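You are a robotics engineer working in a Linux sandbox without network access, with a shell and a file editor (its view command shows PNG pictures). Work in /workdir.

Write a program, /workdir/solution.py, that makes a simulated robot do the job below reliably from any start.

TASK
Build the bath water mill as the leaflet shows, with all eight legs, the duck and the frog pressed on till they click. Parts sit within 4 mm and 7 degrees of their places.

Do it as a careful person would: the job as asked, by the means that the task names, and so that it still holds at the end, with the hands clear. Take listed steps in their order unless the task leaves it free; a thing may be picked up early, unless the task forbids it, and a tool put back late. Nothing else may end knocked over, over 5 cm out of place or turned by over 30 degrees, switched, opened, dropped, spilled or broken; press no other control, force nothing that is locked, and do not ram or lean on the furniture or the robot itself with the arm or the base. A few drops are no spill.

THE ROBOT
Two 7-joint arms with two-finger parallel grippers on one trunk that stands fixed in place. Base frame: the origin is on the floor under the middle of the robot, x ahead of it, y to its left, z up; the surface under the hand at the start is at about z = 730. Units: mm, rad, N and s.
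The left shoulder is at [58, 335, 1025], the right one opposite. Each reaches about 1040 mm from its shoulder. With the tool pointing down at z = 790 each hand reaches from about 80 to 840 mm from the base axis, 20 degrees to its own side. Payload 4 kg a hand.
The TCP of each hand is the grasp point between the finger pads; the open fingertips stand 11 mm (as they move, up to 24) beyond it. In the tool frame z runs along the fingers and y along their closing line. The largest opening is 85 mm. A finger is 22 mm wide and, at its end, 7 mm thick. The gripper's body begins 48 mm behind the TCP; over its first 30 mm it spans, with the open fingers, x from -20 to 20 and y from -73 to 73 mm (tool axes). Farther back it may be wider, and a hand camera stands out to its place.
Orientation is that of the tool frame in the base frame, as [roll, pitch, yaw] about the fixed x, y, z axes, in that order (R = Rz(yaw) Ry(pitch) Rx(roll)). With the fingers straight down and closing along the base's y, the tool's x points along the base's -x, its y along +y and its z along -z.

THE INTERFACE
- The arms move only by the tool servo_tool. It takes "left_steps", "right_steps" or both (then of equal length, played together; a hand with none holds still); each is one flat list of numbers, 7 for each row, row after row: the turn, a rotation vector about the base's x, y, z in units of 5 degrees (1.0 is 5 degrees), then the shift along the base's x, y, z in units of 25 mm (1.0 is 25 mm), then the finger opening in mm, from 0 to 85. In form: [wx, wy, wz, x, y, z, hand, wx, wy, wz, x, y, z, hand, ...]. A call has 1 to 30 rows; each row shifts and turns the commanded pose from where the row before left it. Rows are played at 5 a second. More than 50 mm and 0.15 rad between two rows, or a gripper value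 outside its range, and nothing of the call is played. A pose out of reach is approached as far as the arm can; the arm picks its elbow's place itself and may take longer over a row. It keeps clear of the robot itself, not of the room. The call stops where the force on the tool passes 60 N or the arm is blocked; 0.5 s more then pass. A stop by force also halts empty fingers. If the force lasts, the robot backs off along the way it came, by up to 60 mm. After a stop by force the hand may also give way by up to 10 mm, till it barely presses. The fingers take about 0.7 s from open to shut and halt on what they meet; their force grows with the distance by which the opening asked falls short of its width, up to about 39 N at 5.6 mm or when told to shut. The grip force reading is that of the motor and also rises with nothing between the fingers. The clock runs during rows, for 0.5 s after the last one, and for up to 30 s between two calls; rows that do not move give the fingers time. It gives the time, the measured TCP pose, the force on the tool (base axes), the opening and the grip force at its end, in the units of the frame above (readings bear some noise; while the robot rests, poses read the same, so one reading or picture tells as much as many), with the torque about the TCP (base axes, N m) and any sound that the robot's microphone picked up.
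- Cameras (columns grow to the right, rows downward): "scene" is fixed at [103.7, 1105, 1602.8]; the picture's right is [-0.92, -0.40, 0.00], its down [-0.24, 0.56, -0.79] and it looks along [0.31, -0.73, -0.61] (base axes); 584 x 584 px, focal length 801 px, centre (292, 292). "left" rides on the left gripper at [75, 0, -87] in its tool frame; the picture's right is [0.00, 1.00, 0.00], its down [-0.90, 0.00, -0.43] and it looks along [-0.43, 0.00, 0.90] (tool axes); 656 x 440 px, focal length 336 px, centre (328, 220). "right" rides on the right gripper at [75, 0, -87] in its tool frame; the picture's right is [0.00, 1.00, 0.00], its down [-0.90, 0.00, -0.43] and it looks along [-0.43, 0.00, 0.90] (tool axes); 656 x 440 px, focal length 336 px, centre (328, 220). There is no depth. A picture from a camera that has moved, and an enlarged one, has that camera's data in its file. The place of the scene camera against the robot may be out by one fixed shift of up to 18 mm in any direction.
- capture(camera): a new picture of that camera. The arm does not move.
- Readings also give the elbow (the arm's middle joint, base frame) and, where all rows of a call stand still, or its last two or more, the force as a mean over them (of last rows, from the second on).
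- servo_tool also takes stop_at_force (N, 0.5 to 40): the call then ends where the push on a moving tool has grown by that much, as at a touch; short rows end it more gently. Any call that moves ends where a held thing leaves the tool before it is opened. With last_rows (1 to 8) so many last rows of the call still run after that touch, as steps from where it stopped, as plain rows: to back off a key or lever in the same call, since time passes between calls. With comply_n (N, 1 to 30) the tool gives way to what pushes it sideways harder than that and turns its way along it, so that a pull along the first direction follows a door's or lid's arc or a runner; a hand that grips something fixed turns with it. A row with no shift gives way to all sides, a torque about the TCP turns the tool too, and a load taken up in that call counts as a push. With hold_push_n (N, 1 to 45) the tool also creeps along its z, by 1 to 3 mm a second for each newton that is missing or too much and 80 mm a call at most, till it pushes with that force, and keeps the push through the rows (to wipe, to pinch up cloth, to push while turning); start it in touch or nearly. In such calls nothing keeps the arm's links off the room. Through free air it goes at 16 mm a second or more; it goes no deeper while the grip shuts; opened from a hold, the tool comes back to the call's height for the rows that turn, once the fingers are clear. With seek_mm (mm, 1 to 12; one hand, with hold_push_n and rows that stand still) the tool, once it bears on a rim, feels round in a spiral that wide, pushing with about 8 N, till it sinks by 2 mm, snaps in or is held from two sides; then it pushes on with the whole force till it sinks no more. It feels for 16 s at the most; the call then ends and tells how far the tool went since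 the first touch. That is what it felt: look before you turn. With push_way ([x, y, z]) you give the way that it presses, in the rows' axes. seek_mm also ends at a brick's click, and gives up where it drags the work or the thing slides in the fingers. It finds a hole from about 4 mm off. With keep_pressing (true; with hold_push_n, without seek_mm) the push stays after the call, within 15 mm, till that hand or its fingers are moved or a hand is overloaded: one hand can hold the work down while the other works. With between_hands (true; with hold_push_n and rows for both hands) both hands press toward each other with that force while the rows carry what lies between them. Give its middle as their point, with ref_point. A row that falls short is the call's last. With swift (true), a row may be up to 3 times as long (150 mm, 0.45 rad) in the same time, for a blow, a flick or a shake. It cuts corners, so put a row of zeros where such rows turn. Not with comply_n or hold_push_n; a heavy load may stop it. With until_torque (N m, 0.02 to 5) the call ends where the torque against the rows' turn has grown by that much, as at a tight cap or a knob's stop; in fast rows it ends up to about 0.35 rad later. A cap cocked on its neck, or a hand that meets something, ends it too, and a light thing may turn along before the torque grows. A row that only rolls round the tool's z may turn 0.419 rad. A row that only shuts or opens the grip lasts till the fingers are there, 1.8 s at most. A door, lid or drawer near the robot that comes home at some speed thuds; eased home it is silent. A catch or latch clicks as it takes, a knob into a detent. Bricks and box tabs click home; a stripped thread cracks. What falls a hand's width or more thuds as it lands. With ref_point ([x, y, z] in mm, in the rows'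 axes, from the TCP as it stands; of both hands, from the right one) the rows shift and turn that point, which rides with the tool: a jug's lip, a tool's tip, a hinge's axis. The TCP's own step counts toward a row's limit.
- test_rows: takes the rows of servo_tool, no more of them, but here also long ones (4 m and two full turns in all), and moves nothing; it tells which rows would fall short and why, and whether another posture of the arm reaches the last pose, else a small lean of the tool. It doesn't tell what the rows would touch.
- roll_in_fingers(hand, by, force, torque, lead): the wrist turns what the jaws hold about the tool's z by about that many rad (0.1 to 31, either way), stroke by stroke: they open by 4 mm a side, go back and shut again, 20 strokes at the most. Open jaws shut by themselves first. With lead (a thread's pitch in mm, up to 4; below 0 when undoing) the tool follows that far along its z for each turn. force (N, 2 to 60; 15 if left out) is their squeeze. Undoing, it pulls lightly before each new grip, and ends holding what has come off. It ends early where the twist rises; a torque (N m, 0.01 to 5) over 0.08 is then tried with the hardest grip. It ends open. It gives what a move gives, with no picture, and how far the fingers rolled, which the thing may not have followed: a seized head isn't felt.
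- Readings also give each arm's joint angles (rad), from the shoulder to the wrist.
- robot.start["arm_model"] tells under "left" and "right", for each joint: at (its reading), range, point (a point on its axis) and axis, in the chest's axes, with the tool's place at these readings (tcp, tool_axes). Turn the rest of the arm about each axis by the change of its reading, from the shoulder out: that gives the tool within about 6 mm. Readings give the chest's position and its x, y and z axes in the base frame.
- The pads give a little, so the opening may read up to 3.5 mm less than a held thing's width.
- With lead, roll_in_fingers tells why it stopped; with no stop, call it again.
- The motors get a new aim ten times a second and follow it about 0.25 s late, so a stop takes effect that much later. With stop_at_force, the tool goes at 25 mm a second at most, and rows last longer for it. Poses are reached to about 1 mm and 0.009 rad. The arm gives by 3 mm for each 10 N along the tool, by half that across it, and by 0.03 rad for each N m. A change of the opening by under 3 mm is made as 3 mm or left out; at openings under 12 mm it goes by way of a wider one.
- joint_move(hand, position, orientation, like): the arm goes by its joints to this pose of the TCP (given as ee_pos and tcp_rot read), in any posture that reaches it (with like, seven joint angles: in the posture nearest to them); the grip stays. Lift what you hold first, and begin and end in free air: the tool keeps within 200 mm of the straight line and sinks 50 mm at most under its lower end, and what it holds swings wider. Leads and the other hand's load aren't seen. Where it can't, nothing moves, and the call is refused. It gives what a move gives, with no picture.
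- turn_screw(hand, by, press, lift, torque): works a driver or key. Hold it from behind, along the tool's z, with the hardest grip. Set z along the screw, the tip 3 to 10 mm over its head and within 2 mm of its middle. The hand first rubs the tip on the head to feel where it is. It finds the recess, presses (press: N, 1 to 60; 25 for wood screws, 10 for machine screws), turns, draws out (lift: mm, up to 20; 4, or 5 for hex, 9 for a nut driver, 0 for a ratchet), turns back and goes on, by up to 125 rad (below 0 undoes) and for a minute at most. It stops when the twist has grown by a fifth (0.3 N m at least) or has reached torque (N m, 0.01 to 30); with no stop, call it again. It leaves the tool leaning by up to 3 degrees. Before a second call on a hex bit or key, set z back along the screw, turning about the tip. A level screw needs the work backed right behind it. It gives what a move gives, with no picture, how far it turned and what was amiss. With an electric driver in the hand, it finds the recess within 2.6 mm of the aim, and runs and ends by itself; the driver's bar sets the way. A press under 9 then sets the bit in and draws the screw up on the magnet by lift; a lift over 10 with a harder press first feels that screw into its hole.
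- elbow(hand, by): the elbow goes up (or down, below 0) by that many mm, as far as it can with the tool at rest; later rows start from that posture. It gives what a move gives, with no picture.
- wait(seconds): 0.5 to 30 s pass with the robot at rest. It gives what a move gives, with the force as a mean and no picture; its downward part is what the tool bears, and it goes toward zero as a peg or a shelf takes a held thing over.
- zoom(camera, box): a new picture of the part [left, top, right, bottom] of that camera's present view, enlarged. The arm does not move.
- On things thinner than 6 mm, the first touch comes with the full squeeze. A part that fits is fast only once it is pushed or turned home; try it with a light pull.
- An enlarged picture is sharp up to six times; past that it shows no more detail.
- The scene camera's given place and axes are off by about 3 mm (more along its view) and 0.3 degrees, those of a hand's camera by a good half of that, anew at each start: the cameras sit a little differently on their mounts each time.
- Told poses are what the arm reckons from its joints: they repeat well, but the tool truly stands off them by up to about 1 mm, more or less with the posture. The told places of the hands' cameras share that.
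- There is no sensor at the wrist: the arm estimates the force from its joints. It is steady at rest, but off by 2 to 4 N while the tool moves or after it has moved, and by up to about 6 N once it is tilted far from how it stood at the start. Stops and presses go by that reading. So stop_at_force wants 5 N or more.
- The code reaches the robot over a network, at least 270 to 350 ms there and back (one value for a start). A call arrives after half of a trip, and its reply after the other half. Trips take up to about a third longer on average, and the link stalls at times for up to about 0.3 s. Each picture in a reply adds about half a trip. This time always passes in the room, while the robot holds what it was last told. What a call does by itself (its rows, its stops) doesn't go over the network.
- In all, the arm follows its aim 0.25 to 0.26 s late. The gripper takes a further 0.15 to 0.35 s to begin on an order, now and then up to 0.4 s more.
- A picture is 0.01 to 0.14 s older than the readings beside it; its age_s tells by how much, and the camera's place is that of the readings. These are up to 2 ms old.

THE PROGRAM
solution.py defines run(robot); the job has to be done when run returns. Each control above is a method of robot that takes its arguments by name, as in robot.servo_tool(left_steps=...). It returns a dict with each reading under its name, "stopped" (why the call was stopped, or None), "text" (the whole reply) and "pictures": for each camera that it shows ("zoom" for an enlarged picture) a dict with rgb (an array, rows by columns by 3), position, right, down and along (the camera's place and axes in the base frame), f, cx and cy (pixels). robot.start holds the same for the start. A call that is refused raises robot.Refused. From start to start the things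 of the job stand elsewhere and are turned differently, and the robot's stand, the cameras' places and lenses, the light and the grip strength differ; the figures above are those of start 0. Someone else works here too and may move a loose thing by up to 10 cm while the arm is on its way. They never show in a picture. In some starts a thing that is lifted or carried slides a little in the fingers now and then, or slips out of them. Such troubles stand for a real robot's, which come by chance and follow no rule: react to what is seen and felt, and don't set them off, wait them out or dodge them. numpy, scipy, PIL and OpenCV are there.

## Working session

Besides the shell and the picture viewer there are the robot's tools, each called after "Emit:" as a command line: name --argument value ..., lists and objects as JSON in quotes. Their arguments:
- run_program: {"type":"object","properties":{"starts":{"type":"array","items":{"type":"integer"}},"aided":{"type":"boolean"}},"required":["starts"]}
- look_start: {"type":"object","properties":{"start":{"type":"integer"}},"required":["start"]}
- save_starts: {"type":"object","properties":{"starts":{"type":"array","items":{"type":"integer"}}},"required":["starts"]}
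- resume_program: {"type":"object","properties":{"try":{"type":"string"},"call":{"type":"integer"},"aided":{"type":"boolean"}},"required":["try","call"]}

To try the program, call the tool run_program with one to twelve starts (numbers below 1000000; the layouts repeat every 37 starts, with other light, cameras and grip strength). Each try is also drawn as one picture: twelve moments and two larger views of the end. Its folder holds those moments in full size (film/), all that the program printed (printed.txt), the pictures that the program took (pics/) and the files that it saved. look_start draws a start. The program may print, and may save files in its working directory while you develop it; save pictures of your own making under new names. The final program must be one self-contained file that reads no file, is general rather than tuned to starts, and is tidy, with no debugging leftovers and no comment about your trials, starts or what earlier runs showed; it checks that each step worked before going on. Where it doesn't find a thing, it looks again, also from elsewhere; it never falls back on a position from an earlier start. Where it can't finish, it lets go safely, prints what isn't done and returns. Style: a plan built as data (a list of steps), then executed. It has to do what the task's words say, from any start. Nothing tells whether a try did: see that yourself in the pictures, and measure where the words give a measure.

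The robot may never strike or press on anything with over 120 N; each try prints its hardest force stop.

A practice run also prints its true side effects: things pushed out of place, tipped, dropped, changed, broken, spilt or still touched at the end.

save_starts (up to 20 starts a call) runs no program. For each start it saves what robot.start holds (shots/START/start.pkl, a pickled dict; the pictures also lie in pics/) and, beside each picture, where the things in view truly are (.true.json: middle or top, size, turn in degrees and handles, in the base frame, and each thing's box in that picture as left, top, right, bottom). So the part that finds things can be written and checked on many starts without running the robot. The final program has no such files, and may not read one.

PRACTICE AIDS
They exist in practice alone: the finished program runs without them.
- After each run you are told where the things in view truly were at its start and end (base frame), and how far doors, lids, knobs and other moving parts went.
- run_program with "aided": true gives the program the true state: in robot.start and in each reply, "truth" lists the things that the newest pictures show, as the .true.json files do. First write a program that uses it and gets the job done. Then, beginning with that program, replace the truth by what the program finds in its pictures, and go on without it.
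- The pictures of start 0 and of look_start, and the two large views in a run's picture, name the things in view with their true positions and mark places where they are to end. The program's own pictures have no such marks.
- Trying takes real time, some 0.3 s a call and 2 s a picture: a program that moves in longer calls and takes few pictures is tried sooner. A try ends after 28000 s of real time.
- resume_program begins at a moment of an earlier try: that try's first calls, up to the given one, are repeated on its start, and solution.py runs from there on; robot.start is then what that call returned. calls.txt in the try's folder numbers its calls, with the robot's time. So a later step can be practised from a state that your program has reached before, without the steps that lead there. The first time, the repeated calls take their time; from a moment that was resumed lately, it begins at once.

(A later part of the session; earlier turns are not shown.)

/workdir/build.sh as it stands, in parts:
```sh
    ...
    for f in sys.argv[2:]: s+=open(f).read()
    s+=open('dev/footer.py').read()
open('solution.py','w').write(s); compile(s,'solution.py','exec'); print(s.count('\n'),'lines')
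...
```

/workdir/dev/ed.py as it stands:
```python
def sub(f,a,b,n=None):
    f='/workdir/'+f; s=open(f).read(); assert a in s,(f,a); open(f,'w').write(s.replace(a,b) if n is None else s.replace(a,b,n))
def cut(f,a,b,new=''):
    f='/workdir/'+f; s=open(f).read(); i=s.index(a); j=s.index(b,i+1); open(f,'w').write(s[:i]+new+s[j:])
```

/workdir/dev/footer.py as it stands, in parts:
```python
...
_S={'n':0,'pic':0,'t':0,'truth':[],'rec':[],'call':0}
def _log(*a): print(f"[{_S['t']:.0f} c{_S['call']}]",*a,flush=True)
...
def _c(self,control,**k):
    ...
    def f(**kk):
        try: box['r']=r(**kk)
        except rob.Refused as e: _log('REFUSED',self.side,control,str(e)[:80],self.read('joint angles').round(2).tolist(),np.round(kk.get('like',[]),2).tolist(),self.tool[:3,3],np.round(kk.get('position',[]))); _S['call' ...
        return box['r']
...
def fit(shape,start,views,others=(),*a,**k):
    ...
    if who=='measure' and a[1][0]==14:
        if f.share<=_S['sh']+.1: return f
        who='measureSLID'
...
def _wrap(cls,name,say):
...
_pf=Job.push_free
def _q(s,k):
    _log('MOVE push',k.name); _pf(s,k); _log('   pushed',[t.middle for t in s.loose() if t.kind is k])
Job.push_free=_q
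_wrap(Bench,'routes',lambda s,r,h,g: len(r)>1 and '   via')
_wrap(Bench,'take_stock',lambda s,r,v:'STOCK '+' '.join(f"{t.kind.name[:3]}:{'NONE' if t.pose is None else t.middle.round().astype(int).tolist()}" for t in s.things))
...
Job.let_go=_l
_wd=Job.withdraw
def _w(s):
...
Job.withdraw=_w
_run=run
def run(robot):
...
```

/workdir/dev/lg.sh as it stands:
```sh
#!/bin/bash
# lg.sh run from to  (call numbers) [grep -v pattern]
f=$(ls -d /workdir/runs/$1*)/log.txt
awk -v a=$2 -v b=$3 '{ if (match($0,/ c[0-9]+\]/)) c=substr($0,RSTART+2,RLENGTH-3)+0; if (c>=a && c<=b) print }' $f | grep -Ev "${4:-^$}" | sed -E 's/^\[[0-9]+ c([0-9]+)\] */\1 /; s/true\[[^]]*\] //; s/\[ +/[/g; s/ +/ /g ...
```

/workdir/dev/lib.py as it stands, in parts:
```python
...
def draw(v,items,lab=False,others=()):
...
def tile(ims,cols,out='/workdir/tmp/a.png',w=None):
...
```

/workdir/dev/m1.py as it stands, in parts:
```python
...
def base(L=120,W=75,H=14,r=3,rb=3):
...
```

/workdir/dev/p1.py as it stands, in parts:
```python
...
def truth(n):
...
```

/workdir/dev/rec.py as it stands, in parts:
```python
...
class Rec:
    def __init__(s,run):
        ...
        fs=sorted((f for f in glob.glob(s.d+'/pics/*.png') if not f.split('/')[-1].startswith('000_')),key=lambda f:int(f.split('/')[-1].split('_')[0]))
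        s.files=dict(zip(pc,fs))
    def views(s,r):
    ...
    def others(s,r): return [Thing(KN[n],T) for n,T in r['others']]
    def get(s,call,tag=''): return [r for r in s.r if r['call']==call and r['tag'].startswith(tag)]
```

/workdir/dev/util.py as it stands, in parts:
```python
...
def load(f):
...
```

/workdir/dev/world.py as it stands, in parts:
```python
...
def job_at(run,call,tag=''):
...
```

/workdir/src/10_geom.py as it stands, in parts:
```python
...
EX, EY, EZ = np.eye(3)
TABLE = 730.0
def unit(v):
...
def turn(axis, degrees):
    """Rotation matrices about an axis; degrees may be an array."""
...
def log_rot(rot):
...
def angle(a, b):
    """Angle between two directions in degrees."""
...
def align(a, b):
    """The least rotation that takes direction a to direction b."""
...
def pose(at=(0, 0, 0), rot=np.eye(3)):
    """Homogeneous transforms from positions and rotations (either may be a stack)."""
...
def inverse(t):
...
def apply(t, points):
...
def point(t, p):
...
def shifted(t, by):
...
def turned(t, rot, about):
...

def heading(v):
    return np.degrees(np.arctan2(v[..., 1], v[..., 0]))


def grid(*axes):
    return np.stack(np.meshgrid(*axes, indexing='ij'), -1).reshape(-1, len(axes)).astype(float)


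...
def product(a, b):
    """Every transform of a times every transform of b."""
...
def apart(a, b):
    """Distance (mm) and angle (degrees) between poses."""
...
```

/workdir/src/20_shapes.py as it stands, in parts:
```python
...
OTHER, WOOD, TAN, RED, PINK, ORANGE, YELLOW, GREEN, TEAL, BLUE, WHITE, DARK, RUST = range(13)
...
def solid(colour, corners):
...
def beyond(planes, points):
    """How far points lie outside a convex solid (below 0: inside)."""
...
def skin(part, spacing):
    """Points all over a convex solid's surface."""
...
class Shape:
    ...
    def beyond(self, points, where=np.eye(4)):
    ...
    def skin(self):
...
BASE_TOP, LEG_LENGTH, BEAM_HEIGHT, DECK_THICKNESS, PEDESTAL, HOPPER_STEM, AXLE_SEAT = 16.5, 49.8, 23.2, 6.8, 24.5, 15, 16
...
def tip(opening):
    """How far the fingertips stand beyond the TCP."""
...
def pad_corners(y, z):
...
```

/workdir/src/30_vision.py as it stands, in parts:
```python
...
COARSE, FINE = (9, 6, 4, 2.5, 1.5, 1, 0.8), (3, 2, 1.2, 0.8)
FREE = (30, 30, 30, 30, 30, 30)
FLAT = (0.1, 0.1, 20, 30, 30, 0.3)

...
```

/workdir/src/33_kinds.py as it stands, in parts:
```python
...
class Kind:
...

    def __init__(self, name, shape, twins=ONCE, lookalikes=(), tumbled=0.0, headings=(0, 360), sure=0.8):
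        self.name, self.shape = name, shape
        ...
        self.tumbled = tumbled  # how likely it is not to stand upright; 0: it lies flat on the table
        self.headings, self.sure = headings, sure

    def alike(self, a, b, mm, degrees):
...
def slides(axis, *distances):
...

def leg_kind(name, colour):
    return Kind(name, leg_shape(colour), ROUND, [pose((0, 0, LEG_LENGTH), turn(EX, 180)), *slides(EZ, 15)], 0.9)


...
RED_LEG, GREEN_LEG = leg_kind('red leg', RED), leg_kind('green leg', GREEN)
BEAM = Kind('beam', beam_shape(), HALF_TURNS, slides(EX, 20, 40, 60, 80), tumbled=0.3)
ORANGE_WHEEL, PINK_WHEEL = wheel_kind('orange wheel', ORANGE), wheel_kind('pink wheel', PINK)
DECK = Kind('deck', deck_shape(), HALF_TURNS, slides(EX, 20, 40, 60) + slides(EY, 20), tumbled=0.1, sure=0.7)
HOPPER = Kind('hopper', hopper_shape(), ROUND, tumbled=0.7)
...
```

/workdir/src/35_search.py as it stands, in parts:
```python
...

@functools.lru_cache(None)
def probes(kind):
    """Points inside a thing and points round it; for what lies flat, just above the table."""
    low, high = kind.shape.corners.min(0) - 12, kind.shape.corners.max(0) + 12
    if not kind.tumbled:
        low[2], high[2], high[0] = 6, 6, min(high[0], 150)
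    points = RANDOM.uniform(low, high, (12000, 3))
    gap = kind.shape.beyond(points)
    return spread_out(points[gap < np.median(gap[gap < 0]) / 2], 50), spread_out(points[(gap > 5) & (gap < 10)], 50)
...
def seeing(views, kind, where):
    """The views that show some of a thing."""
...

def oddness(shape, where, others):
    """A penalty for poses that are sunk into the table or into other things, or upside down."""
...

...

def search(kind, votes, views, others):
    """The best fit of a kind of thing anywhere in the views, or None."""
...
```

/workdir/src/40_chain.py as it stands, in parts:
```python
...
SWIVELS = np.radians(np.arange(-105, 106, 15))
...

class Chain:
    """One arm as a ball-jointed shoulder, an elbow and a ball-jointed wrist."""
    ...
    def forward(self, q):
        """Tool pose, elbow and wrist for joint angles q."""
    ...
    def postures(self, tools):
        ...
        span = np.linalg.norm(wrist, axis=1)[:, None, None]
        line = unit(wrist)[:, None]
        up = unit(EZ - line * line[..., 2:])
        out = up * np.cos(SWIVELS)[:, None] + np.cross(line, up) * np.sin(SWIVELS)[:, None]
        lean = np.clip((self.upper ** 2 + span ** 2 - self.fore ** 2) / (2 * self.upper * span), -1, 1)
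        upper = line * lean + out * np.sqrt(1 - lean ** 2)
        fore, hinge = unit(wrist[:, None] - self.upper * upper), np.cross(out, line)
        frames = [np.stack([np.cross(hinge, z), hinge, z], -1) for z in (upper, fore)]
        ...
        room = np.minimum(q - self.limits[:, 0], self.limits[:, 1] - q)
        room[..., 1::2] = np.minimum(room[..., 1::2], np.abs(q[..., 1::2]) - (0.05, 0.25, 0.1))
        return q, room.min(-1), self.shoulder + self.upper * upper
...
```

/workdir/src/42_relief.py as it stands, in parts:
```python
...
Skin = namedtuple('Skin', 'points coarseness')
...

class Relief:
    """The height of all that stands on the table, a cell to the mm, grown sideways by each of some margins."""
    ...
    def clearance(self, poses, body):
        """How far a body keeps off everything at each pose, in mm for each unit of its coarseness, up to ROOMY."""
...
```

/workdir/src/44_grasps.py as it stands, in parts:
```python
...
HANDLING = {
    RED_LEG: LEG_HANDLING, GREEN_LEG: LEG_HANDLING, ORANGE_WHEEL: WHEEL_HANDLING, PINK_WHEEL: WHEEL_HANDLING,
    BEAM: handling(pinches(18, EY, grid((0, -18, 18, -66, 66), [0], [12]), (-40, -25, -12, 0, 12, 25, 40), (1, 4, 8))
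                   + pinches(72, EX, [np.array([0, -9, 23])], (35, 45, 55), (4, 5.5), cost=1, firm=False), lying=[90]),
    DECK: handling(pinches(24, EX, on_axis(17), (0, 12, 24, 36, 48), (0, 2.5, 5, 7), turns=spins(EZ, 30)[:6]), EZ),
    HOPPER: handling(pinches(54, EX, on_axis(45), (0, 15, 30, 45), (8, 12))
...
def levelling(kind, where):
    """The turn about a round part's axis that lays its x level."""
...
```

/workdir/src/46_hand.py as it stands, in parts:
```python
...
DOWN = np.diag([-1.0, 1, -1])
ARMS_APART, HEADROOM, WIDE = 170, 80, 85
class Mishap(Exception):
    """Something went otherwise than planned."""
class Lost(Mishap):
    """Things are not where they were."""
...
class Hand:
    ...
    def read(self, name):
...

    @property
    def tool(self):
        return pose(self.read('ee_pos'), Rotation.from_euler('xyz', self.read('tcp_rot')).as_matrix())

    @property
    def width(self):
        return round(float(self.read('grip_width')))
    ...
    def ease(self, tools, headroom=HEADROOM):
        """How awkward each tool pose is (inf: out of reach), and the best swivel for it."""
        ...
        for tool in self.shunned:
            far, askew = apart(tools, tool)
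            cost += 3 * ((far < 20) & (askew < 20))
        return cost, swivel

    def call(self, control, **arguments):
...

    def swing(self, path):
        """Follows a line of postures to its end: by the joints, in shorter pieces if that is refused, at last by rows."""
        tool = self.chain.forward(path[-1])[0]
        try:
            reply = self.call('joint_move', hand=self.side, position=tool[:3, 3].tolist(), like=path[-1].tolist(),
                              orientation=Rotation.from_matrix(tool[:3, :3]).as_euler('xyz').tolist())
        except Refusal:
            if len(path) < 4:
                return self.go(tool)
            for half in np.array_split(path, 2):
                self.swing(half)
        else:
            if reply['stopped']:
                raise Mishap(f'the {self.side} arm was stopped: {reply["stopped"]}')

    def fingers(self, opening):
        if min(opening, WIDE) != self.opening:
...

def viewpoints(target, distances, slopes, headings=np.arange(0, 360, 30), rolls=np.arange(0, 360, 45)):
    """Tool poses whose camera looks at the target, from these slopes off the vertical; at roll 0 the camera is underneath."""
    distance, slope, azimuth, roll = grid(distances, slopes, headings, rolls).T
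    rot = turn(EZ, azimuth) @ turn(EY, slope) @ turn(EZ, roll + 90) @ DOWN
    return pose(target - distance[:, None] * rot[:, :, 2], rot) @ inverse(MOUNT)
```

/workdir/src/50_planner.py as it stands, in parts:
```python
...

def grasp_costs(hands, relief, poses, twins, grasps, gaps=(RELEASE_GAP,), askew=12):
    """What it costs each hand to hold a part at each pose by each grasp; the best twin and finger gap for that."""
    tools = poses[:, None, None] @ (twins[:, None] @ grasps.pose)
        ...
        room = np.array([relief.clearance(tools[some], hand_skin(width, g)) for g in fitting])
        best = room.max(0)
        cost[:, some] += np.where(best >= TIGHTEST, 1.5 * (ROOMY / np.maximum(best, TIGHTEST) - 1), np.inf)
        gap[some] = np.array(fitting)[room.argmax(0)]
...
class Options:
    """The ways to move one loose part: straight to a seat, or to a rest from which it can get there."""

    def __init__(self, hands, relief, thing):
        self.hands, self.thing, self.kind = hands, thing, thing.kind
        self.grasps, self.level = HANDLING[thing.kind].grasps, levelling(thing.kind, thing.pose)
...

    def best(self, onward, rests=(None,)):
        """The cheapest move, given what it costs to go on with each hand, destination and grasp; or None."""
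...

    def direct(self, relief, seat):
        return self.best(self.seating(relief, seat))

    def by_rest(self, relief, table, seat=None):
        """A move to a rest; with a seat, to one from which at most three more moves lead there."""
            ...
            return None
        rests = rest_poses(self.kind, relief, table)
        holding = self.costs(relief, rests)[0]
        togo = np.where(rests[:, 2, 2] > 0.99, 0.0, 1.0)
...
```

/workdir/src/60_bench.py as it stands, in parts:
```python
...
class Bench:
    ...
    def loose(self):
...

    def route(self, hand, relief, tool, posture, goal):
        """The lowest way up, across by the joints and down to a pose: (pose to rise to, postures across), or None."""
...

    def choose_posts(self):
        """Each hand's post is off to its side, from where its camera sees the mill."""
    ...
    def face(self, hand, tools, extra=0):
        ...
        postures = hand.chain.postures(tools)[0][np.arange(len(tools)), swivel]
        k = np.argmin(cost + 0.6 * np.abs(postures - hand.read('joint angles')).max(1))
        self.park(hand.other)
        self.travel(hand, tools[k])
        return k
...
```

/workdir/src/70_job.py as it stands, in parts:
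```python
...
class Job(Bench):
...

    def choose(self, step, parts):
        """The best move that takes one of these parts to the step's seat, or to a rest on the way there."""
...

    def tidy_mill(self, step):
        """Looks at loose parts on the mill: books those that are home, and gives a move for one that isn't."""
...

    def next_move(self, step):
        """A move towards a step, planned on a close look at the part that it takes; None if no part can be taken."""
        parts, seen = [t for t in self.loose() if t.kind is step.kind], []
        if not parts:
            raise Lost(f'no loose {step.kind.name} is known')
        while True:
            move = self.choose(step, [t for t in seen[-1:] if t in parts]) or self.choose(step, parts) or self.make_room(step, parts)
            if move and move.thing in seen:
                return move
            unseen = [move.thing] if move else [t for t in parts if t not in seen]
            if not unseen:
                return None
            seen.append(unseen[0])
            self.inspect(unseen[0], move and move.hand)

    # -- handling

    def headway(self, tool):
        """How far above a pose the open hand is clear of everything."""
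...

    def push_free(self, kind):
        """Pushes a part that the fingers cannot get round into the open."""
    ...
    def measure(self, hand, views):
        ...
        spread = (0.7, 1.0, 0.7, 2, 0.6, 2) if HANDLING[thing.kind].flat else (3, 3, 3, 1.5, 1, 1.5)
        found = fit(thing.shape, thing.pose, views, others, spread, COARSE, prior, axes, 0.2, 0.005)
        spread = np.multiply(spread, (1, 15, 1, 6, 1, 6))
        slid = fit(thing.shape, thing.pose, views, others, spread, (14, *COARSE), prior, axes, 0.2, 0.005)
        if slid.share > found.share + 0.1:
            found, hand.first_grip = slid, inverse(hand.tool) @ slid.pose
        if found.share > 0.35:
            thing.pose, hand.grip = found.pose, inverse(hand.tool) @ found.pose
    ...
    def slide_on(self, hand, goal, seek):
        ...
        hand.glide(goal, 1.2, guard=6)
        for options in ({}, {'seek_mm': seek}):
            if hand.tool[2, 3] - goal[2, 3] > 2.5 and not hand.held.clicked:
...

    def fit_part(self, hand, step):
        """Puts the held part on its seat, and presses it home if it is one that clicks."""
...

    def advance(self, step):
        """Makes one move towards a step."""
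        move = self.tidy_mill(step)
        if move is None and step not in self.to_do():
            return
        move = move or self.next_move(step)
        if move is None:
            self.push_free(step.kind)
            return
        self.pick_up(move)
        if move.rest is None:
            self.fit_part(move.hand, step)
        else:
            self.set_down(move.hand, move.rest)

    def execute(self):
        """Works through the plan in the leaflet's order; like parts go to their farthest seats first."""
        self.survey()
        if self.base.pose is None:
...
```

```bash
cd /workdir && cat > tmp/ed1.py <<'E'
import sys; sys.path.insert(0,'dev')
from ed import *
# A
sub('src/40_chain.py','(0.05, 0.25, 0.1)','(0.05, 0.25, 0.25)')
sub('src/46_hand.py','''            far, askew = apart(tools, tool)
            cost += 3 * ((far < 20) & (askew < 20))
''','''            aside = np.linalg.norm(tools[:, :2, 3] - tool[:2, 3], axis=1)
            cost += 3 * ((aside < 20) & (apart(tools, tool)[1] < 20))
''')
cut('src/46_hand.py','    def swing(self, path):','    def fingers(','''    def swing(self, path):
        """Follows a line of postures by the joints, in shorter pieces if that is refused; tells whether it did."""
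        tool = self.chain.forward(path[-1])[0]
        try:
            reply = self.call('joint_move', hand=self.side, position=tool[:3, 3].tolist(), like=path[-1].tolist(),
                              orientation=Rotation.from_matrix(tool[:3, :3]).as_euler('xyz').tolist())
        except Refusal:
            return len(path) > 7 and all(map(self.swing, np.array_split(path, 2)))
        if reply['stopped']:
            raise Mishap(f'the {self.side} arm was stopped: {reply["stopped"]}')
        return True

''')
sub('src/46_hand.py','''    @property
    def bones(self):''','''    @property
    def posture(self):
        return self.read('joint angles')

    @property
    def bones(self):''')
sub('src/40_chain.py','''class Chain:''','''def line(start, end):
    """The postures on the way from one to another."""
    return np.linspace(start, end, int(np.abs(end - start).max() / 0.05) + 2)


class Chain:''')
sub('src/40_chain.py','''        line = unit(wrist)[:, None]
        up = unit(EZ - line * line[..., 2:])
        out = up * np.cos(SWIVELS)[:, None] + np.cross(line, up) * np.sin(SWIVELS)[:, None]''','''        ahead = unit(wrist)[:, None]
        up = unit(EZ - ahead * ahead[..., 2:])
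        out = up * np.cos(SWIVELS)[:, None] + np.cross(ahead, up) * np.sin(SWIVELS)[:, None]''')
sub('src/40_chain.py','upper = line * lean','upper = ahead * lean')
sub('src/40_chain.py','np.cross(out, line)','np.cross(out, ahead)')
cut('src/60_bench.py','    def route(self, hand','    def choose_posts','''    def is_free(self, hand, relief, path, spare=15):
        """Whether a line of postures keeps off the other arm and the trunk, and so many mm above all things."""
        tools, elbows, _ = hand.chain.forward(path)
        bones = hand.chain.bones(tools, elbows)
        return (separation(bones, hand.other.bones).min() > ARMS_APART - 35 + spare and bones[:, 6:, 0].min() > 115 + spare
                and relief.clearance(shifted(tools, -spare * EZ), hand.body).min() > 4)

    def route(self, hand, relief, tool, posture, goal):
        """The lowest way up, across by the joints and down to a pose: (pose to rise to, posture to go to), or None."""
        postures, room, _ = hand.chain.postures(goal[None])
        swivel = hand.ease(goal[None], 0)[1][0]
        ends = self.hovers(hand, relief, goal, postures[0, swivel]) if room[0, swivel] > 0.05 else []
        pairs = itertools.product(self.hovers(hand, relief, tool, posture), ends)
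        for (_, above, start), (_, _, end) in sorted(pairs, key=lambda pair: pair[0][0] + pair[1][0]):
            if self.is_free(hand, relief, line(start, end)):
                return above, end
        return None

    def routes(self, hand, relief, goal):
        """One route to a pose, or else two by way of a place high up, or none."""
        direct = self.route(hand, relief, hand.tool, hand.posture, goal)
        if direct:
            return [direct]
        places = grid((480, 380), (0, -130, 130), [1060]) + goal[1, 3] * EY
        for via in [*pose(places, goal[:3, :3]), pose((430, 280 * hand.sign, 1080), DOWN)]:
            first = self.route(hand, relief, hand.tool, hand.posture, via)
            second = first and self.route(hand, relief, hand.chain.forward(first[1])[0], first[1], goal)
            if second:
                return [first, second]
        return []

    def cross(self, hand, relief, above, end):
        """Follows a route; tells whether it could."""
        if apart(hand.tool, above)[0] > 5:
            hand.glide(above)
        path = line(hand.posture, end)
        pieces = np.array_split(path[1:], int(np.abs(end - hand.posture)[:6].max() / 0.9) + 1)
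        return self.is_free(hand, relief, path, 5) and all(map(hand.swing, pieces))

    def unwind(self, hand, relief):
        """Rises a little, and brings the arm into a roomy posture for the same tool pose."""
        hand.rise(30)
        (postures,), (room,), _ = hand.chain.postures(hand.tool[None])
        for k in np.argsort(0.05 * np.abs(postures - hand.posture).sum(1) - np.minimum(room, 0.3)):
            if room[k] > 0 and self.is_free(hand, relief, line(hand.posture, postures[k]), 5) and hand.swing(postures[k:k + 1]):
                return

    def travel(self, hand, goal, guard=None):
        """Takes a hand to a pose, from above."""
        relief = self.relief()
        for _ in range(4):
            routes = self.routes(hand, relief, goal)
            if routes and all(self.cross(hand, relief, *route) for route in routes):
                return hand.go(goal, guard=guard)
            self.unwind(hand, relief)
        hand.shunned.append(goal)
        raise Mishap(f'no free way for the {hand.side} hand')

''')
sub('src/60_bench.py',"np.abs(postures - hand.read('joint angles')).max(1)","np.abs(postures - hand.posture).max(1)")
# B
sub('src/42_relief.py','''class Relief:''','''@functools.lru_cache(None)
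def jaws_skin(width, gap):
    """The room that the pads sweep as they shut."""
    points = skin(solid(DARK, pad_corners((-width / 2 - gap, width / 2 + gap), tip(width))), 4)
    return Skin(points, np.ones(len(points)))


class Relief:''')
sub('src/50_planner.py','''gaps=(RELEASE_GAP,), askew=12):
    """What it costs each hand to hold a part at each pose by each grasp; the best twin and finger gap for that."""''','''gaps=(RELEASE_GAP,), askew=12, bystanders=None):
    """What it costs each hand to hold a part at each pose by each grasp; the best twin and finger gap for that.

    bystanders: the relief of what must not get between the fingers.
    """''')
sub('src/50_planner.py','''        best = room.max(0)
''','''        if bystanders:
            room = np.minimum(room, [bystanders.clearance(tools[some], jaws_skin(width, g)) for g in fitting])
        best = room.max(0)
''')
cut('src/50_planner.py','    def __init__(self, hands, relief, thing):','    def best(self','''    def __init__(self, hands, relief, without, thing):
        self.hands, self.thing, self.kind, self.without = hands, thing, thing.kind, without
        self.grasps, self.level = HANDLING[thing.kind].grasps, levelling(thing.kind, thing.pose)
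        self.picks, self.twins, self.gaps = self.costs(relief, (thing.pose @ self.level)[None], PICK_GAPS, without)

    def costs(self, relief, poses, gaps=(RELEASE_GAP,), bystanders=None):
        askew = 28 if HANDLING[self.kind].axis is None else 12
        return grasp_costs(self.hands, relief, poses, self.kind.twins, self.grasps, gaps, askew, bystanders)

    def seating(self, seat):
        return np.where(self.grasps.firm, self.costs(self.without, (seat @ self.level)[None])[0], np.inf)

''')
sub('src/50_planner.py','''    """The ways to move one loose part: straight to a seat, or to a rest from which it can get there."""''','''    """The ways to move one loose part: straight to a seat, or to a rest from which it can get there.

    It takes the relief of the table both with the part and without it.
    """''')
sub('src/50_planner.py','''    def direct(self, relief, seat):
        return self.best(self.seating(relief, seat))

    def by_rest(self, relief, table, seat=None):''','''    def direct(self, seat):
        return self.best(self.seating(seat))

    def by_rest(self, table, seat=None):''')
sub('src/50_planner.py','''        rests = rest_poses(self.kind, relief, table)
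        holding = self.costs(relief, rests)[0]''','''        rests = rest_poses(self.kind, self.without, table)
        holding = self.costs(self.without, rests)[0]''')
sub('src/50_planner.py','self.seating(relief, seat))','self.seating(seat))')
# C, E
cut('src/35_search.py','def oddness(','def search(','''def settled(kind, where):
    """The nearest pose in which a kind with flat sides would rest on one."""
    if not kind.boxy:
        return where
    up = max(np.r_[where[:3, :3].T, -where[:3, :3].T], key=lambda way: way[2])
    return turned(where, align(up, EZ), point(where, kind.shape.middle))


def oddness(kind, where, others):
    """A penalty for poses that are sunk into the table or into other things, upside down or on an edge."""
    shape, middle = kind.shape, point(where, kind.shape.middle)
    corners, core = apply(where, shape.corners), apply(where, probes(kind)[0])
    near = [t for t in others if kind.tumbled and t.shape.colour != TAN
            and np.linalg.norm(t.middle - middle) < shape.reach + t.shape.reach]
    sunk = max([TABLE - corners[:, 2].min()] + [-t.shape.beyond(corners, t.pose).min() for t in near if shape.reach < 40])
    shared = max((np.mean(t.shape.beyond(core, t.pose) < 0) for t in near), default=0)
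    askew = apart(where, settled(kind, where))[1]
    return 0.04 * max(sunk - 2.5, 0) + max(shared - 0.2, 0) + 0.06 * (where[2, 2] < -0.8) + 0.004 * np.clip(askew - 4, 0, 20)


def refine(kind, where, views, others, reaches=COARSE, spread=FREE):
    """The best outline fit near a pose, also trying the poses that look much the same."""
    views = seeing(views, kind, where)

    def tried(start):
        found = fit(kind.shape, start, views, others, spread if kind.tumbled else FLAT, reaches)
        return found._replace(share=found.share - oddness(kind, found.pose, others))

    def worth(found):
        return found.share * (found.count + 1) ** 0.3

    best = tried(where)
    for _ in range(3 if len(kind.lookalikes) else 0):
        if best.share < 0.25 or (best.share > 0.88 and len(kind.twins) > 1):
            break
        rival = max((tried(settled(kind, best.pose) @ t) for t in kind.lookalikes), key=worth)
        if worth(rival) < 1.02 * worth(best):
            break
        best = rival
    return best


''')
sub('src/33_kinds.py','headings=(0, 360), sure=0.8):','boxy=False, headings=(0, 360), sure=0.8):')
sub('src/33_kinds.py','''        self.headings, self.sure = headings, sure
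''','''        self.boxy = boxy  # it comes to rest on a flat side
        self.headings = headings  # between which it is turned on the table
        self.sure = sure  # the share of its outline that leaves no doubt
''')
sub('src/33_kinds.py','''def leg_kind(''','''def rolls(middle, *degrees):
    return [turned(pose(), turn(EX, each), middle * EZ) for each in degrees]


def leg_kind(''')
sub('src/33_kinds.py',"[pose((0, 0, LEG_LENGTH), turn(EX, 180)), *slides(EZ, 15)]","rolls(LEG_LENGTH / 2, 180) + slides(EZ, 15)")
sub('src/33_kinds.py',"slides(EX, 20, 40, 60, 80), tumbled=0.3)","slides(EX, 20, 40, 60, 80) + rolls(12, 0, 90, 180, 270), 0.3, boxy=True)")
sub('src/33_kinds.py',"slides(EX, 20, 40, 60) + slides(EY, 20), tumbled=0.1, sure=0.7)","slides(EX, 20, 40, 60) + slides(EY, 0, 20)[1:], 0.1, True, sure=0.7)")
sub('src/46_hand.py','rolls=np.arange(0, 360, 45)','spins=np.arange(0, 360, 45)')
sub('src/46_hand.py','grid(distances, slopes, headings, rolls)','grid(distances, slopes, headings, spins)')
sub('src/46_hand.py','spins=np.arange(0, 360, 45)','twists=np.arange(0, 360, 45)')
sub('src/46_hand.py','headings, spins)','headings, twists)')
sub('src/46_hand.py','distance, slope, azimuth, roll =','distance, slope, azimuth, twist =')
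sub('src/46_hand.py','turn(EZ, roll + 90)','turn(EZ, twist + 90)')
sub('src/46_hand.py','at roll 0','at twist 0')
# D
cut('src/70_job.py','    def choose(self','    def tidy_mill','''    def options(self, thing, *gone):
        return Options(self.hands, self.relief(*gone), self.relief(thing, *gone), thing)

    def parts_for(self, step):
        return [t for t in self.loose() if t.kind is step.kind]

    def choose(self, step, parts, *gone):
        """The best move that takes one of these parts to the step's seat, or to a rest on the way there."""
        seat, options = self.seat(step), [self.options(t, *gone) for t in parts]
        moves = [o.direct(seat) for o in options]
        if min((m.cost for m in moves if m), default=np.inf) > 2 * REGRASP:
            options.sort(key=lambda o: o.picks.min())
            moves += [o.by_rest(self.table, seat) for o in options[:2]]
        return min(filter(None, moves), key=lambda m: m.cost, default=None)

    def put_aside(self, thing):
        return self.options(thing).by_rest(self.table)

    def make_room(self, step, enough):
        """A move that takes away a loose thing near the step's seat or parts; with enough, one that frees the way."""
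        parts = self.parts_for(step)
        spots = np.concatenate([apply(t.pose, t.shape.corners) for t in parts] + [self.seat(step)[None, :3, 3]])
        gaps = {t: t.shape.beyond(spots, t.pose).min() for t in self.loose() if t not in parts}
        for thing in sorted((t for t in gaps if gaps[t] < 90), key=gaps.get):
            if self.put_aside(thing) and (not enough or self.choose(step, parts, thing)):
                self.inspect(thing)
                move = self.put_aside(thing)
                if move:
                    return move
        return None

''')
cut('src/70_job.py','    def next_move(self','    # -- handling','''    def next_move(self, step):
        """A move towards a step, planned on a close look at the part that it takes; None if no part can be taken."""
        parts, seen = self.parts_for(step), []
        if not parts:
            raise Lost(f'no loose {step.kind.name} is known')
        while True:
            move = self.choose(step, seen[-1:]) or self.choose(step, parts)
            unseen = [t for t in ([move.thing] if move else parts) if t not in seen]
            if not unseen:
                return move
            seen.append(unseen[0])
            self.inspect(unseen[0], move and move.hand)

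    def next_push(self, step):
        pushes = [best_push(self.hands, self.relief(), self.relief(t), self.table, t) for t in self.parts_for(step)]
        return min(filter(None, pushes), key=lambda push: push.cost, default=None)

''')
cut('src/70_job.py','    def push_free(self','        self.park(hand.other)\n        hand.fingers(0)','''    def push_free(self, push):
        """Pushes a part that the fingers cannot get round into the open."""
        _, hand, thing, start, way = push
''')
cut('src/70_job.py','    def advance(self','    def execute','''    def advance(self, step):
        """Makes one move towards a step."""
        move = self.tidy_mill(step)
        if move is None and step not in self.to_do():
            return
        move = move or self.next_move(step) or self.make_room(step, True) or self.next_push(step) or self.make_room(step, False)
        if move is None:
            raise Lost(f'no way to take a {step.kind.name}')
        if isinstance(move, Push):
            self.push_free(move)
            return
        self.pick_up(move)
        if move.rest is None:
            self.fit_part(move.hand, step)
        else:
            self.set_down(move.hand, move.rest)

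''')
# F
cut('src/70_job.py','        for options in ({}, ','    def fit_part','''        for short, options in ((2.5, {}), (5, {'seek_mm': seek})):
            if hand.tool[2, 3] - goal[2, 3] > short and not hand.held.clicked:
                hand.press(10, **options)
        return hand.held.clicked or abs(hand.tool[2, 3] - goal[2, 3]) < 5

''')
sub('src/70_job.py','found = fit(thing.shape, thing.pose, views, others, spread, COARSE, prior, axes, 0.2, 0.005)','found = fit(thing.shape, prior, views, others, spread, COARSE, prior, axes, 0.2, 0.005)')
sub('src/70_job.py','''        if slid.share > found.share + 0.1:
            found, hand.first_grip = slid, inverse(hand.tool) @ slid.pose
''','''        if slid.share > found.share + 0.2 / len(views):
            found = slid
            if len(views) > 1:
                hand.first_grip = inverse(hand.tool) @ slid.pose
''')
cut('src/10_geom.py','def heading(v)','def grid(')
# footer
cut('dev/footer.py','_wd=Job.withdraw','_run=run')
sub('dev/footer.py',"""    _log('MOVE push',k.name); _pf(s,k); _log('   pushed',[t.middle for t in s.loose() if t.kind is k])""","""    _log('MOVE push',k.thing.kind.name); _pf(s,k); _log('   pushed',k.thing.middle)""")
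sub('dev/footer.py',"""lambda s,r,h,g: len(r)>1 and '   via')""","""lambda s,r,h,rl,g: len(r)!=1 and f'   via {len(r)}')
_wrap(Bench,'unwind',lambda s,r,h,rl: f'   UNWIND {h.side} {h.posture.round(2).tolist()} {h.tool[:3,3]}')""")
sub('dev/footer.py',"if f.share<=_S['sh']+.1: return f","if f.share<=_S['sh']+.2/len(views): return f")
E
python tmp/ed1.py && grep -n "heading(" src/* dev/footer.py; ./build.sh && grep -h "DONE frog\|DONE duck" runs/01[356]*/log.txt | sed -E 's/.*DONE //; s/todo.*//' | sort | awk '{printf "%s | ", $0; if (NR%2==0) print ""}'
```

```text
1907 lines
duck local [  0.   20.  165.5] err [1.7 0.6]  | duck local [  0.   20.9 165.8] err [2.1 1.7]  | 
duck local [  0.1  20.2 165.7] err [1.9 0.4]  | duck local [  0.1  20.3 165.4] err [1.7 1.3]  | 
duck local [  0.3  19.  165.6] err [2.1 0.7]  | duck local [  0.3  19.5 165.5] err [1.8 1.1]  | 
duck local [  0.3  20.1 165.2] err [1.4 0.6]  | duck local [  0.3  20.1 165.4] err [1.6 0.5]  | 
duck local [  0.3  20.3 165.6] err [1.9 0.9]  | duck local [  0.5  20.3 165.7] err [2.  1.9]  | 
duck local [  0.8  18.7 165.9] err [2.5 0.4]  | duck local [  0.8  20.3 165.5] err [1.9 0.4]  | 
duck local [  1.   20.4 165.3] err [1.8 0.5]  | duck local [ -0.   20.6 165.4] err [1.7 1.2]  | 
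duck local [ -0.1  19.7 165. ] err [1.2 1.8]  | duck local [ -0.1  19.7 165.3] err [1.6 0.5]  | 
duck local [ -0.3  20.2 165.5] err [1.7 1.7]  | duck local [ -0.6  20.1 165.5] err [1.8 2.3]  | 
duck local [ -0.7  19.4 165.2] err [1.7 0.5]  | duck local [ -0.7  20.4 165.4] err [1.8 0.8]  | 
duck local [ -0.8  19.6 165.7] err [2.1 1.4]  | duck local [ -0.8  20.4 165.6] err [2.  1.1]  | 
duck local [ -0.9  20.1 165.3] err [1.7 0.9]  | frog local [-48.4 -51.7  15.6] err [1.8 1.2]  | 
frog local [-49.5 -52.2  16. ] err [0.7 3.1]  | frog local [-49.5 -52.3  15.5] err [1.1 3.7]  | 
frog local [-49.6 -52.2  15.8] err [0.9 2.5]  | frog local [-49.6 -52.8  15.2] err [1.6 1.6]  | 
frog local [-49.6 -53.3  16.1] err [1.4 2.7]  | frog local [-49.7 -52.8  15.4] err [1.4 1.6]  | 
frog local [-49.8 -52.   16. ] err [0.6 3.5]  | frog local [-49.9 -51.9  15.7] err [0.8 3.3]  | 
frog local [-49.9 -52.   15.4] err [1.1 3.5]  | frog local [-49.9 -52.1  15.4] err [1.1 3.9]  | 
frog local [-50.  -52.1  15.7] err [0.8 2.9]  | frog local [-50.  -52.2  16.2] err [0.4 2.6]  | 
frog local [-50.  -52.7  15.8] err [1.  1.5]  | frog local [-50.2 -52.5  16.2] err [0.6 2.1]  | 
frog local [-50.3 -52.3  16.4] err [0.4 2.2]  | frog local [-50.3 -52.4  16.1] err [0.6 2.4]  | 
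frog local [-50.3 -52.5  15.8] err [0.9 2.6]  | frog local [-50.4 -52.7  16.2] err [0.9 2.3]  | 
frog local [-50.5 -52.2  15.7] err [0.9 2.5]  | frog local [-50.5 -53.   16.1] err [1.2 2.1]  | 
frog local [-50.7 -51.8  15.5] err [1.3 3.4]  | frog local [-50.9 -52.7  15.3] err [1.7 4.4]  | 
frog local [-51.  -52.5  15.6] err [1.4 3.7]  | 
```

```bash
cd /workdir && cat > dev/f1.py <<'E'
from rec import *
for d in sorted(glob.glob('/workdir/runs/01[356]_*')):
    R=Rec(d.split('/')[-1]+'/'[:0]) if False else None
    r=pickle.load(open(d+'/rec.pkl','rb'))
    L=[x for x in r if x['kind']=='frog']
    ch=[x for x in L if x['tag']=='check']
    if not ch: continue
    c=ch[-1]; base=[T for n,T in c['others'] if n=='base'][0]; seat=base@PLAN[-2].seat
    ms=[x for x in L if x['tag'].startswith('measure')]
    e=lambda T:np.degrees(log_rot(seat[:3,:3].T@T[:3,:3])).round(1)
    mv=[l for l in open(d+'/log.txt') if 'MOVE frog' in l][-1]
    print(d[-11:],c['call'],'check',e(c['pose']),'last measure',e(ms[-1]['pose']),mv.split('cost')[1][:40].strip())
E
python dev/f1.py; python - <<'E'
import json,glob
for f in sorted(glob.glob('/workdir/runs/01[356]_*/truth.json')):
    t=json.load(open(f)); print(f[-22:-11],[ (len(x),[(y['name'][-5:],y.get('yaw')) for y in x if 'frog' in y['name'] or 'base' in y['name']]) for x in t]) if any('frog' in y['name'] for x in t for y in x) else 0
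E
grep -l frog shots/*/pics/*.true.json | wc -l
```

```text
/013_start0 789 check [ 0.2 -1.6 -0.1] last measure [-0.2 -0.1 -0.1] 0.8 w34 gap 10.0 tilt 29 lean 30 rest N
/013_start2 778 check [-0.1 -2.8  0.9] last measure [-0.1 -0.3  0.2] 0.7 w34 gap 10.0 tilt 31 lean 30 rest N
/013_start4 830 check [-0.3 -2.6 -0.1] last measure [0.5 0.4 0.4] 0.7 w34 gap 10.0 tilt 29 lean 30 rest N
/013_start5 830 check [-0.3 -3.4 -1.4] last measure [-0.4 -0.5 -0.6] 0.7 w34 gap 10.0 tilt 28 lean 30 rest N
/013_start6 856 check [-0.7 -1.1  2. ] last measure [ 0.1 -0.2 -0.8] 0.9 w34 gap 10.0 tilt 30 lean 30 rest N
/013_start7 909 check [ 0.4 -0.9  0.6] last measure [-0.7 -1.7 -0.3] 1.0 w34 gap 10.0 tilt 29 lean 30 rest N
/013_start8 832 check [-0.5 -2.1 -0.4] last measure [-0.3 -0.3  0.1] 0.7 w34 gap 10.0 tilt 29 lean 30 rest N
/013_start9 1000 check [-0.8 -2.4 -0.7] last measure [ 0.1  0.4 -0.3] 0.6 w34 gap 10.0 tilt 29 lean 30 rest N
015_start10 791 check [-1.  -3.4 -1. ] last measure [-0.2 -0.2 -0.4] 1.0 w34 gap 10.0 tilt 30 lean 30 rest N
015_start11 730 check [-0.3 -2.5 -0. ] last measure [-0.5  1.4 -0.5] 0.6 w34 gap 10.0 tilt 29 lean 30 rest N
015_start12 841 check [-0.7 -2.   0.4] last measure [-0.2 -0.4 -0.8] 0.6 w34 gap 10.0 tilt 29 lean 30 rest N
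015_start13 943 check [ 0.5 -3.2  1.2] last measure [-0.   0.4 -0.1] 1.1 w34 gap 10.0 tilt 29 lean 30 rest N
015_start15 901 check [-0.7 -4.1 -1.4] last measure [ 0.1 -0.3  0.3] 0.8 w34 gap 10.0 tilt 27 lean 30 rest N
015_start16 761 check [-0.3 -2.8  1.3] last measure [0.3 0.2 0.1] 0.9 w34 gap 10.0 tilt 28 lean 30 rest N
015_start17 901 check [ 0.  -3.3 -0.9] last measure [-0.   0.1 -0. ] 0.7 w34 gap 10.0 tilt 29 lean 30 rest N
015_start18 955 check [-0.1 -2.  -0.7] last measure [-0.   0.1  0.2] 0.7 w34 gap 10.0 tilt 29 lean 30 rest N
/016_start0 742 check [ 0.6 -1.4 -0.3] last measure [-0.  -0.3  0.1] 0.8 w34 gap 10.0 tilt 29 lean 30 rest N
/016_start1 788 check [ 0.  -3.2  0.7] last measure [ 0.  -0.2 -0.4] 0.7 w34 gap 10.0 tilt 30 lean 30 rest N
016_start19 730 check [ 0.1 -3.4 -0.2] last measure [-0.6 -0.2 -0.2] 0.7 w34 gap 10.0 tilt 30 lean 30 rest N
016_start21 975 check [-0.5 -3.8 -0.2] last measure [-0.4 -0.   0.1] 0.8 w34 gap 10.0 tilt 29 lean 30 rest N
016_start22 817 check [ 0.5 -2.7 -0.2] last measure [ 0.1 -0.   0. ] 3.1 w34 gap 10.0 tilt 20 lean 30 rest N
016_start23 785 check [-0.2 -1.4 -0.5] last measure [ 0.2 -0.2 -0.6] 1.4 w34 gap 10.0 tilt 22 lean 23 rest N
016_start26 809 check [ 0.4 -2.4 -0.1] last measure [ 0.1 -0.2  0.2] 1.0 w34 gap 10.0 tilt 20 lean 30 rest N
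/016_start3 897 check [ 0.1 -2.3  0.3] last measure [ 0.2 -0.2  0.3] 0.6 w34 gap 10.0 tilt 29 lean 30 rest N
0
```

```bash
cd /workdir && cat > dev/o1.py <<'E'
from world import *
for run,call in (('016_start25',1044),('016_start25',623),('016_start20',497)):
    R=Rec(run)
    for r in R.get(call):
        if r['kind']!='beam': continue
        t=time.time(); f=refine(BEAM,r['start'],R.views(r),R.others(r))
        print(run,call,r['tag'],'old z',r['pose'][2,:3],point(r['pose'],BEAM.shape.middle),'new',f.pose[2,:3],point(f.pose,BEAM.shape.middle),round(f.share,2),f.count,round(time.time()-t,1))
b=job_at('016_start24',89,'confirm'); t=b.me; print(t.kind.name,t.middle,t.pose[2,:3],[(u.kind.name,u.middle) for u in b.loose() if np.linalg.norm(u.middle-t.middle)<50])
st=[s for s in b.to_do() if s.kind is t.kind][0]
m=b.choose(st,[t]); print(m and (m.cost,m.hand.side,m.gap,m.width,angle((t.pose@m.grasp)[:3,2],-EZ),(t.pose@m.grasp)[:3,3],m.rest is None))
E
cd dev && python o1.py; grep -n "MOVE" ../runs/016_start24/log.txt | head -3 | cut -c1-200
```

```text
3:[100 c37] MOVE red leg: right red leg at [380.1  33.3 740.2] z0.0 cost 2.0 w21 gap 10.0 tilt 35 lean 55 rest None
23:[201 c89] MOVE red leg: left red leg at [505.9 210.1 747.9] z-0.0 cost 4.7 w21 gap 10.0 tilt 55 lean 35 rest None
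44:[293 c142] MOVE red leg: left red leg at [474.5 366.  739.9] z0.0 cost 6.3 w61 gap 10.0 tilt 0 lean 90 rest ([570.0, 511.0, 740.0], 0.0)Traceback (most recent call last):
  File "/workdir/dev/o1.py", line 6, in <module>
    t=time.time(); f=refine(BEAM,r['start'],R.views(r),R.others(r))
                                            ~~~~~~~^^^
  File "/workdir/dev/rec.py", line 13, in views
    v=View(load(s.files[i]),c,g); v.hands=[x for w,t in hs for x in silhouettes([a for a,_ in gripper(w)],t,v)]; out.append(v)
                ~~~~~~~^^^
KeyError: 1041
```

```bash
cd /workdir && ls runs/016_start25/pics | tail -4; ls runs/016_start25/pics | wc -l; grep -c "capture\|zoom" runs/016_start25/calls.txt; sed -n '1036,1048p' runs/016_start25/calls.txt | cut -c1-100; grep -n REFUSED runs/016_start25/log.txt | cut -c1-60; grep -n "joint_move" runs/016_start25/calls.txt | grep -i refus | head
```

```text
983_zoom.json
983_zoom.png
986_zoom.json
986_zoom.png
542
268
1036 2543.5 s joint_move
1037 2544.7 s servo_tool
1038 2559.7 s joint_move
1039 2560.8 s servo_tool
1040 2561.2 s zoom
1041 2564.7 s joint_move
1042 2565.8 s servo_tool
1043 2566.1 s zoom
1044 2569.6 s joint_move
1045 2572.1 s joint_move
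1046 2573.2 s servo_tool
8:[136 c55] REFUSED left joint_move it found no way there; n
```

```bash
cd /workdir && python - <<'E'
import sys; sys.path.insert(0,'dev')
from ed import *
sub('dev/footer.py',"_S['call']-=0","_S['call']-=1")
sub('dev/rec.py',"        s.files=dict(zip(pc,fs))","""        ref=[int(l.split()[1][1:-1]) for l in open(s.d+'/log.txt') if 'REFUSED' in l] if int(s.d.split('/')[-1][:3])<19 else []
        for x in ref: pc=[c+(c>=x) for c in pc]
        s.files=dict(zip(pc,fs))""")
E
grep -n "confirm" runs/016_start24/log.txt | head -3 | cut -c1-60; cd dev; sed -i "s/job_at('016_start24',89,'confirm')/job_at('016_start24',[r['call'] for r in Rec('016_start24').r if r['tag']=='confirm'][1],'confirm')/" o1.py; python o1.py
```

```text
5:[125 c48]    confirm 0.95/118 mv=[1.1 1.2 0.2] rot=[-0.3 -
25:[221 c98]    confirm 0.84/106 mv=[ 0.1 -0.4  0. ] rot=[ 0
26:[221 c98]    confirm-refine red leg 0.84/106 mv=[ 0.1 -0.
016_start25 1044 inspectbea old z [ 0.02 -0.71  0.7 ] [405.46 504.55 753.41] new [ 0.02 -1.   -0.  ] [403.61 504.91 744.05] 0.62 519 0.9
016_start25 623 inspectbea old z [ 0.02 -0.4   0.91] [411.17 499.7  748.98] new [ 0.02 -1.   -0.01] [405.53 502.77 739.46] 0.7 512 1.0
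016_start20 497 inspectbea old z [ 0.01 -0.22  0.98] [509.12 319.42 754.6 ] new [ 0.01 -0.22  0.98] [509.12 319.42 754.6 ] 0.64 435 0.5
red leg [505.97 209.62 747.89] [0.92 0.39 0.01] [('red leg', array([505.97, 209.62, 747.89])), ('green leg', array([489.88, 248.25, 768.22]))]
(np.float64(4.949558949098018), 'left', np.float64(10.0), np.int64(21), np.float64(24.61857767968148), array([505.74, 210.64, 769.  ]), True)
```

```bash
cd /workdir && python dev/show.py 016_start20 497 && W=200 dev/lg.sh 016_start20 480 520 "watch|measure " | head -20
```

```text
485 let go at [650.1 332.7 761 ] F [-1.3 -1.1 3.8] part [329.2 -237.7 8.3]
497 inspect-refine beam 0.68/435 mv=[5.7 -1.7 7.1] turn=16 z=[0.22, 0.01, 0.98] d=[-0.9 -0.6 -0.4] tilt=0 yaw=-90.0
497 MOVE beam: left beam at [509.1 319.4 754.6] z1.0 cost 1.8 w18 gap 10.0 tilt 13 lean 0 rest None
500 confirm 0.70/228 mv=[0.2 0.5 -0 ] rot=[-0.3 -0.2 0 ] d=[-0.7 -0 -0.4] tilt=0 yaw=-90.0
500 confirm-refine beam 0.73/233 mv=[0.2 1.4 -0 ] turn=0 z=[0.22, 0.01, 0.97] d=[-0.7 0.8 -0.4] tilt=0 yaw=-90.0
506 shut 18.0 F [-0.2 -0.1 3.2]
```

View /workdir/tmp/a.png

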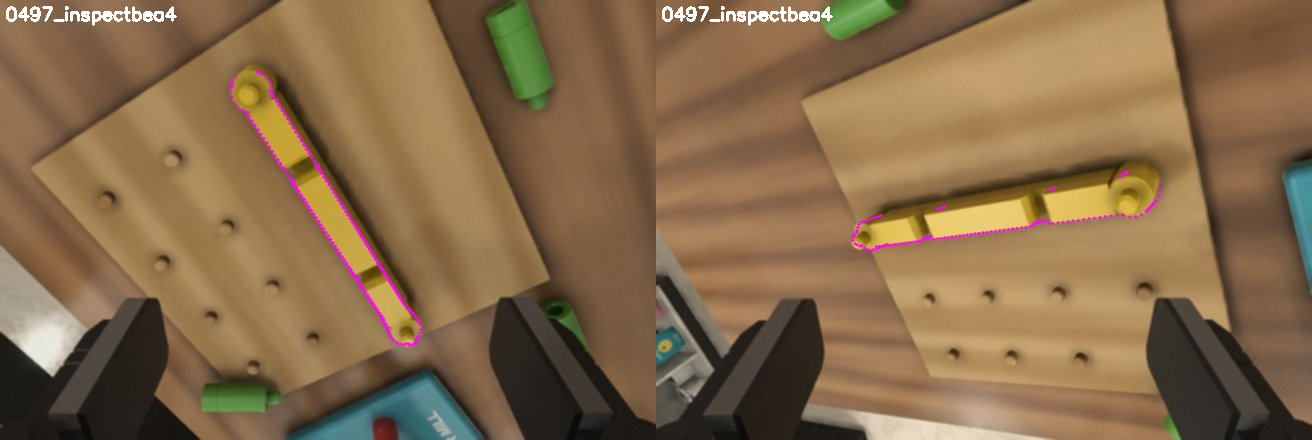

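```bash
cd /workdir && python - <<'E'
import sys; sys.path.insert(0,'dev')
from ed import *
sub('src/35_search.py','''    def tried(start):
        found = fit(kind.shape, start, views, others, spread if kind.tumbled else FLAT, reaches)''','''    def tried(start, level=False):
        limits = np.minimum(spread, LEVEL if level else FREE) if kind.tumbled else FLAT
        found = fit(kind.shape, start, views, others, limits, reaches)''')
sub('src/35_search.py','tried(settled(kind, best.pose) @ t) for','tried(settled(kind, best.pose) @ t, kind.boxy) for')
sub('src/30_vision.py','''FLAT = (0.1''','''LEVEL = (0.5, 0.5, 30, 30, 30, 30)
FLAT = (0.1''')
E
cd dev; python o1.py; cat t2.py | head -30
```

```text
016_start25 1044 inspectbea old z [ 0.02 -0.71  0.7 ] [405.46 504.55 753.41] new [ 0.02 -1.   -0.  ] [404.56 507.14 746.69] 0.6 519 0.9
016_start25 623 inspectbea old z [ 0.02 -0.4   0.91] [411.17 499.7  748.98] new [ 0.02 -1.   -0.  ] [405.54 502.81 739.47] 0.7 512 1.0
016_start20 497 inspectbea old z [ 0.01 -0.22  0.98] [509.12 319.42 754.6 ] new [ 0.01 -0.22  0.98] [509.12 319.42 754.6 ] 0.64 435 0.5
red leg [505.97 209.62 747.89] [0.92 0.39 0.01] [('red leg', array([505.97, 209.62, 747.89])), ('green leg', array([489.88, 248.25, 768.22]))]
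(np.float64(4.949558949098018), 'left', np.float64(10.0), np.int64(21), np.float64(24.61857767968148), array([505.74, 210.64, 769.  ]), True)
from lib import *
KS=[LEAFLET,BASE,LEG_BOARD,WHEEL_BOARD,DECK,ORANGE_WHEEL,PINK_WHEEL,BEAM,BEAM,HOPPER,HOPPER,DUCK]+[RED_LEG]*4+[GREEN_LEG]*4+[FROG]
ims=[]
for s in map(int,sys.argv[1:]):
    views,truth=survey_views(s); t0=time.time()
    votes=Votes(views,92); tab=votes.table(); votes.keep_over(tab); t1=time.time()
    things=[]; line=[]
    for k in KS:
        t=time.time(); f=search(k,votes,views,things)
        if f is None: line.append(f'{k.name}:NONE'); continue
        T=front_forward(f.pose,views) if k is BASE else f.pose
        things.append(Thing(k,T)); votes.strike_out(things[-1])
        c=point(T,k.shape.middle); c2=[x for x in truth if all(w in x['name'] for w in k.name.split())and 'board' not in k.name]
        e=''
        if c2:
            x=min(c2,key=lambda x:np.linalg.norm(x['centre']-c)); e=f" e{np.linalg.norm(x['centre']-c):.1f}"
            if k is BASE: e+=f" y{(heading(T[:3,0])-x['yaw']+180)%360-180:.1f}"
        line.append(f'{k.name[:3]}:{f.share*100:.0f}{e}')
    print(s,f'votes {t1-t0:.1f} all {time.time()-t0:.1f} edge {tab.corners[:,0].min()}','|'.join(line))
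    pickle.dump(([(t.kind.name,t.pose) for t in things],tab.corners),open(f'/workdir/tmp/world{s}.pkl','wb'))
    ims+=[draw(views[i],[(t.shape,t.pose) for t in things],others=things) for i in(2,6,9)]
tile(ims[:6],3)
```

```bash
cd /workdir/dev && cat > o2.py <<'E'
from world import *
R=Rec('016_start20'); r=R.get(497)[0]; V=R.views(r); O=R.others(r)
for sp in (FREE,LEVEL):
    f=fit(BEAM.shape,settled(BEAM,r['pose']),V,O,sp); print(f.share,f.count,f.pose[2,:3],point(f.pose,BEAM.shape.middle),oddness(BEAM,f.pose,O),f.drifts)
tile([draw(v,[(BEAM.shape,f.pose)],lab=l) for v in V for l in (0,1)],2)
E
python o2.py
```

```text
0.34210526315789475 489 [ 0.   -0.02  1.  ] [510.31 319.67 755.61] 0.0 [array([ 0.06, -0.04, -0.19]), array([ 0.03, -0.25,  0.36])]
0.35496957403651114 488 [ 0. -0.  1.] [510.34 319.64 755.55] 0.0 [array([ 0.1 ,  0.01, -0.1 ]), array([-0.  , -0.23,  0.33])]
```

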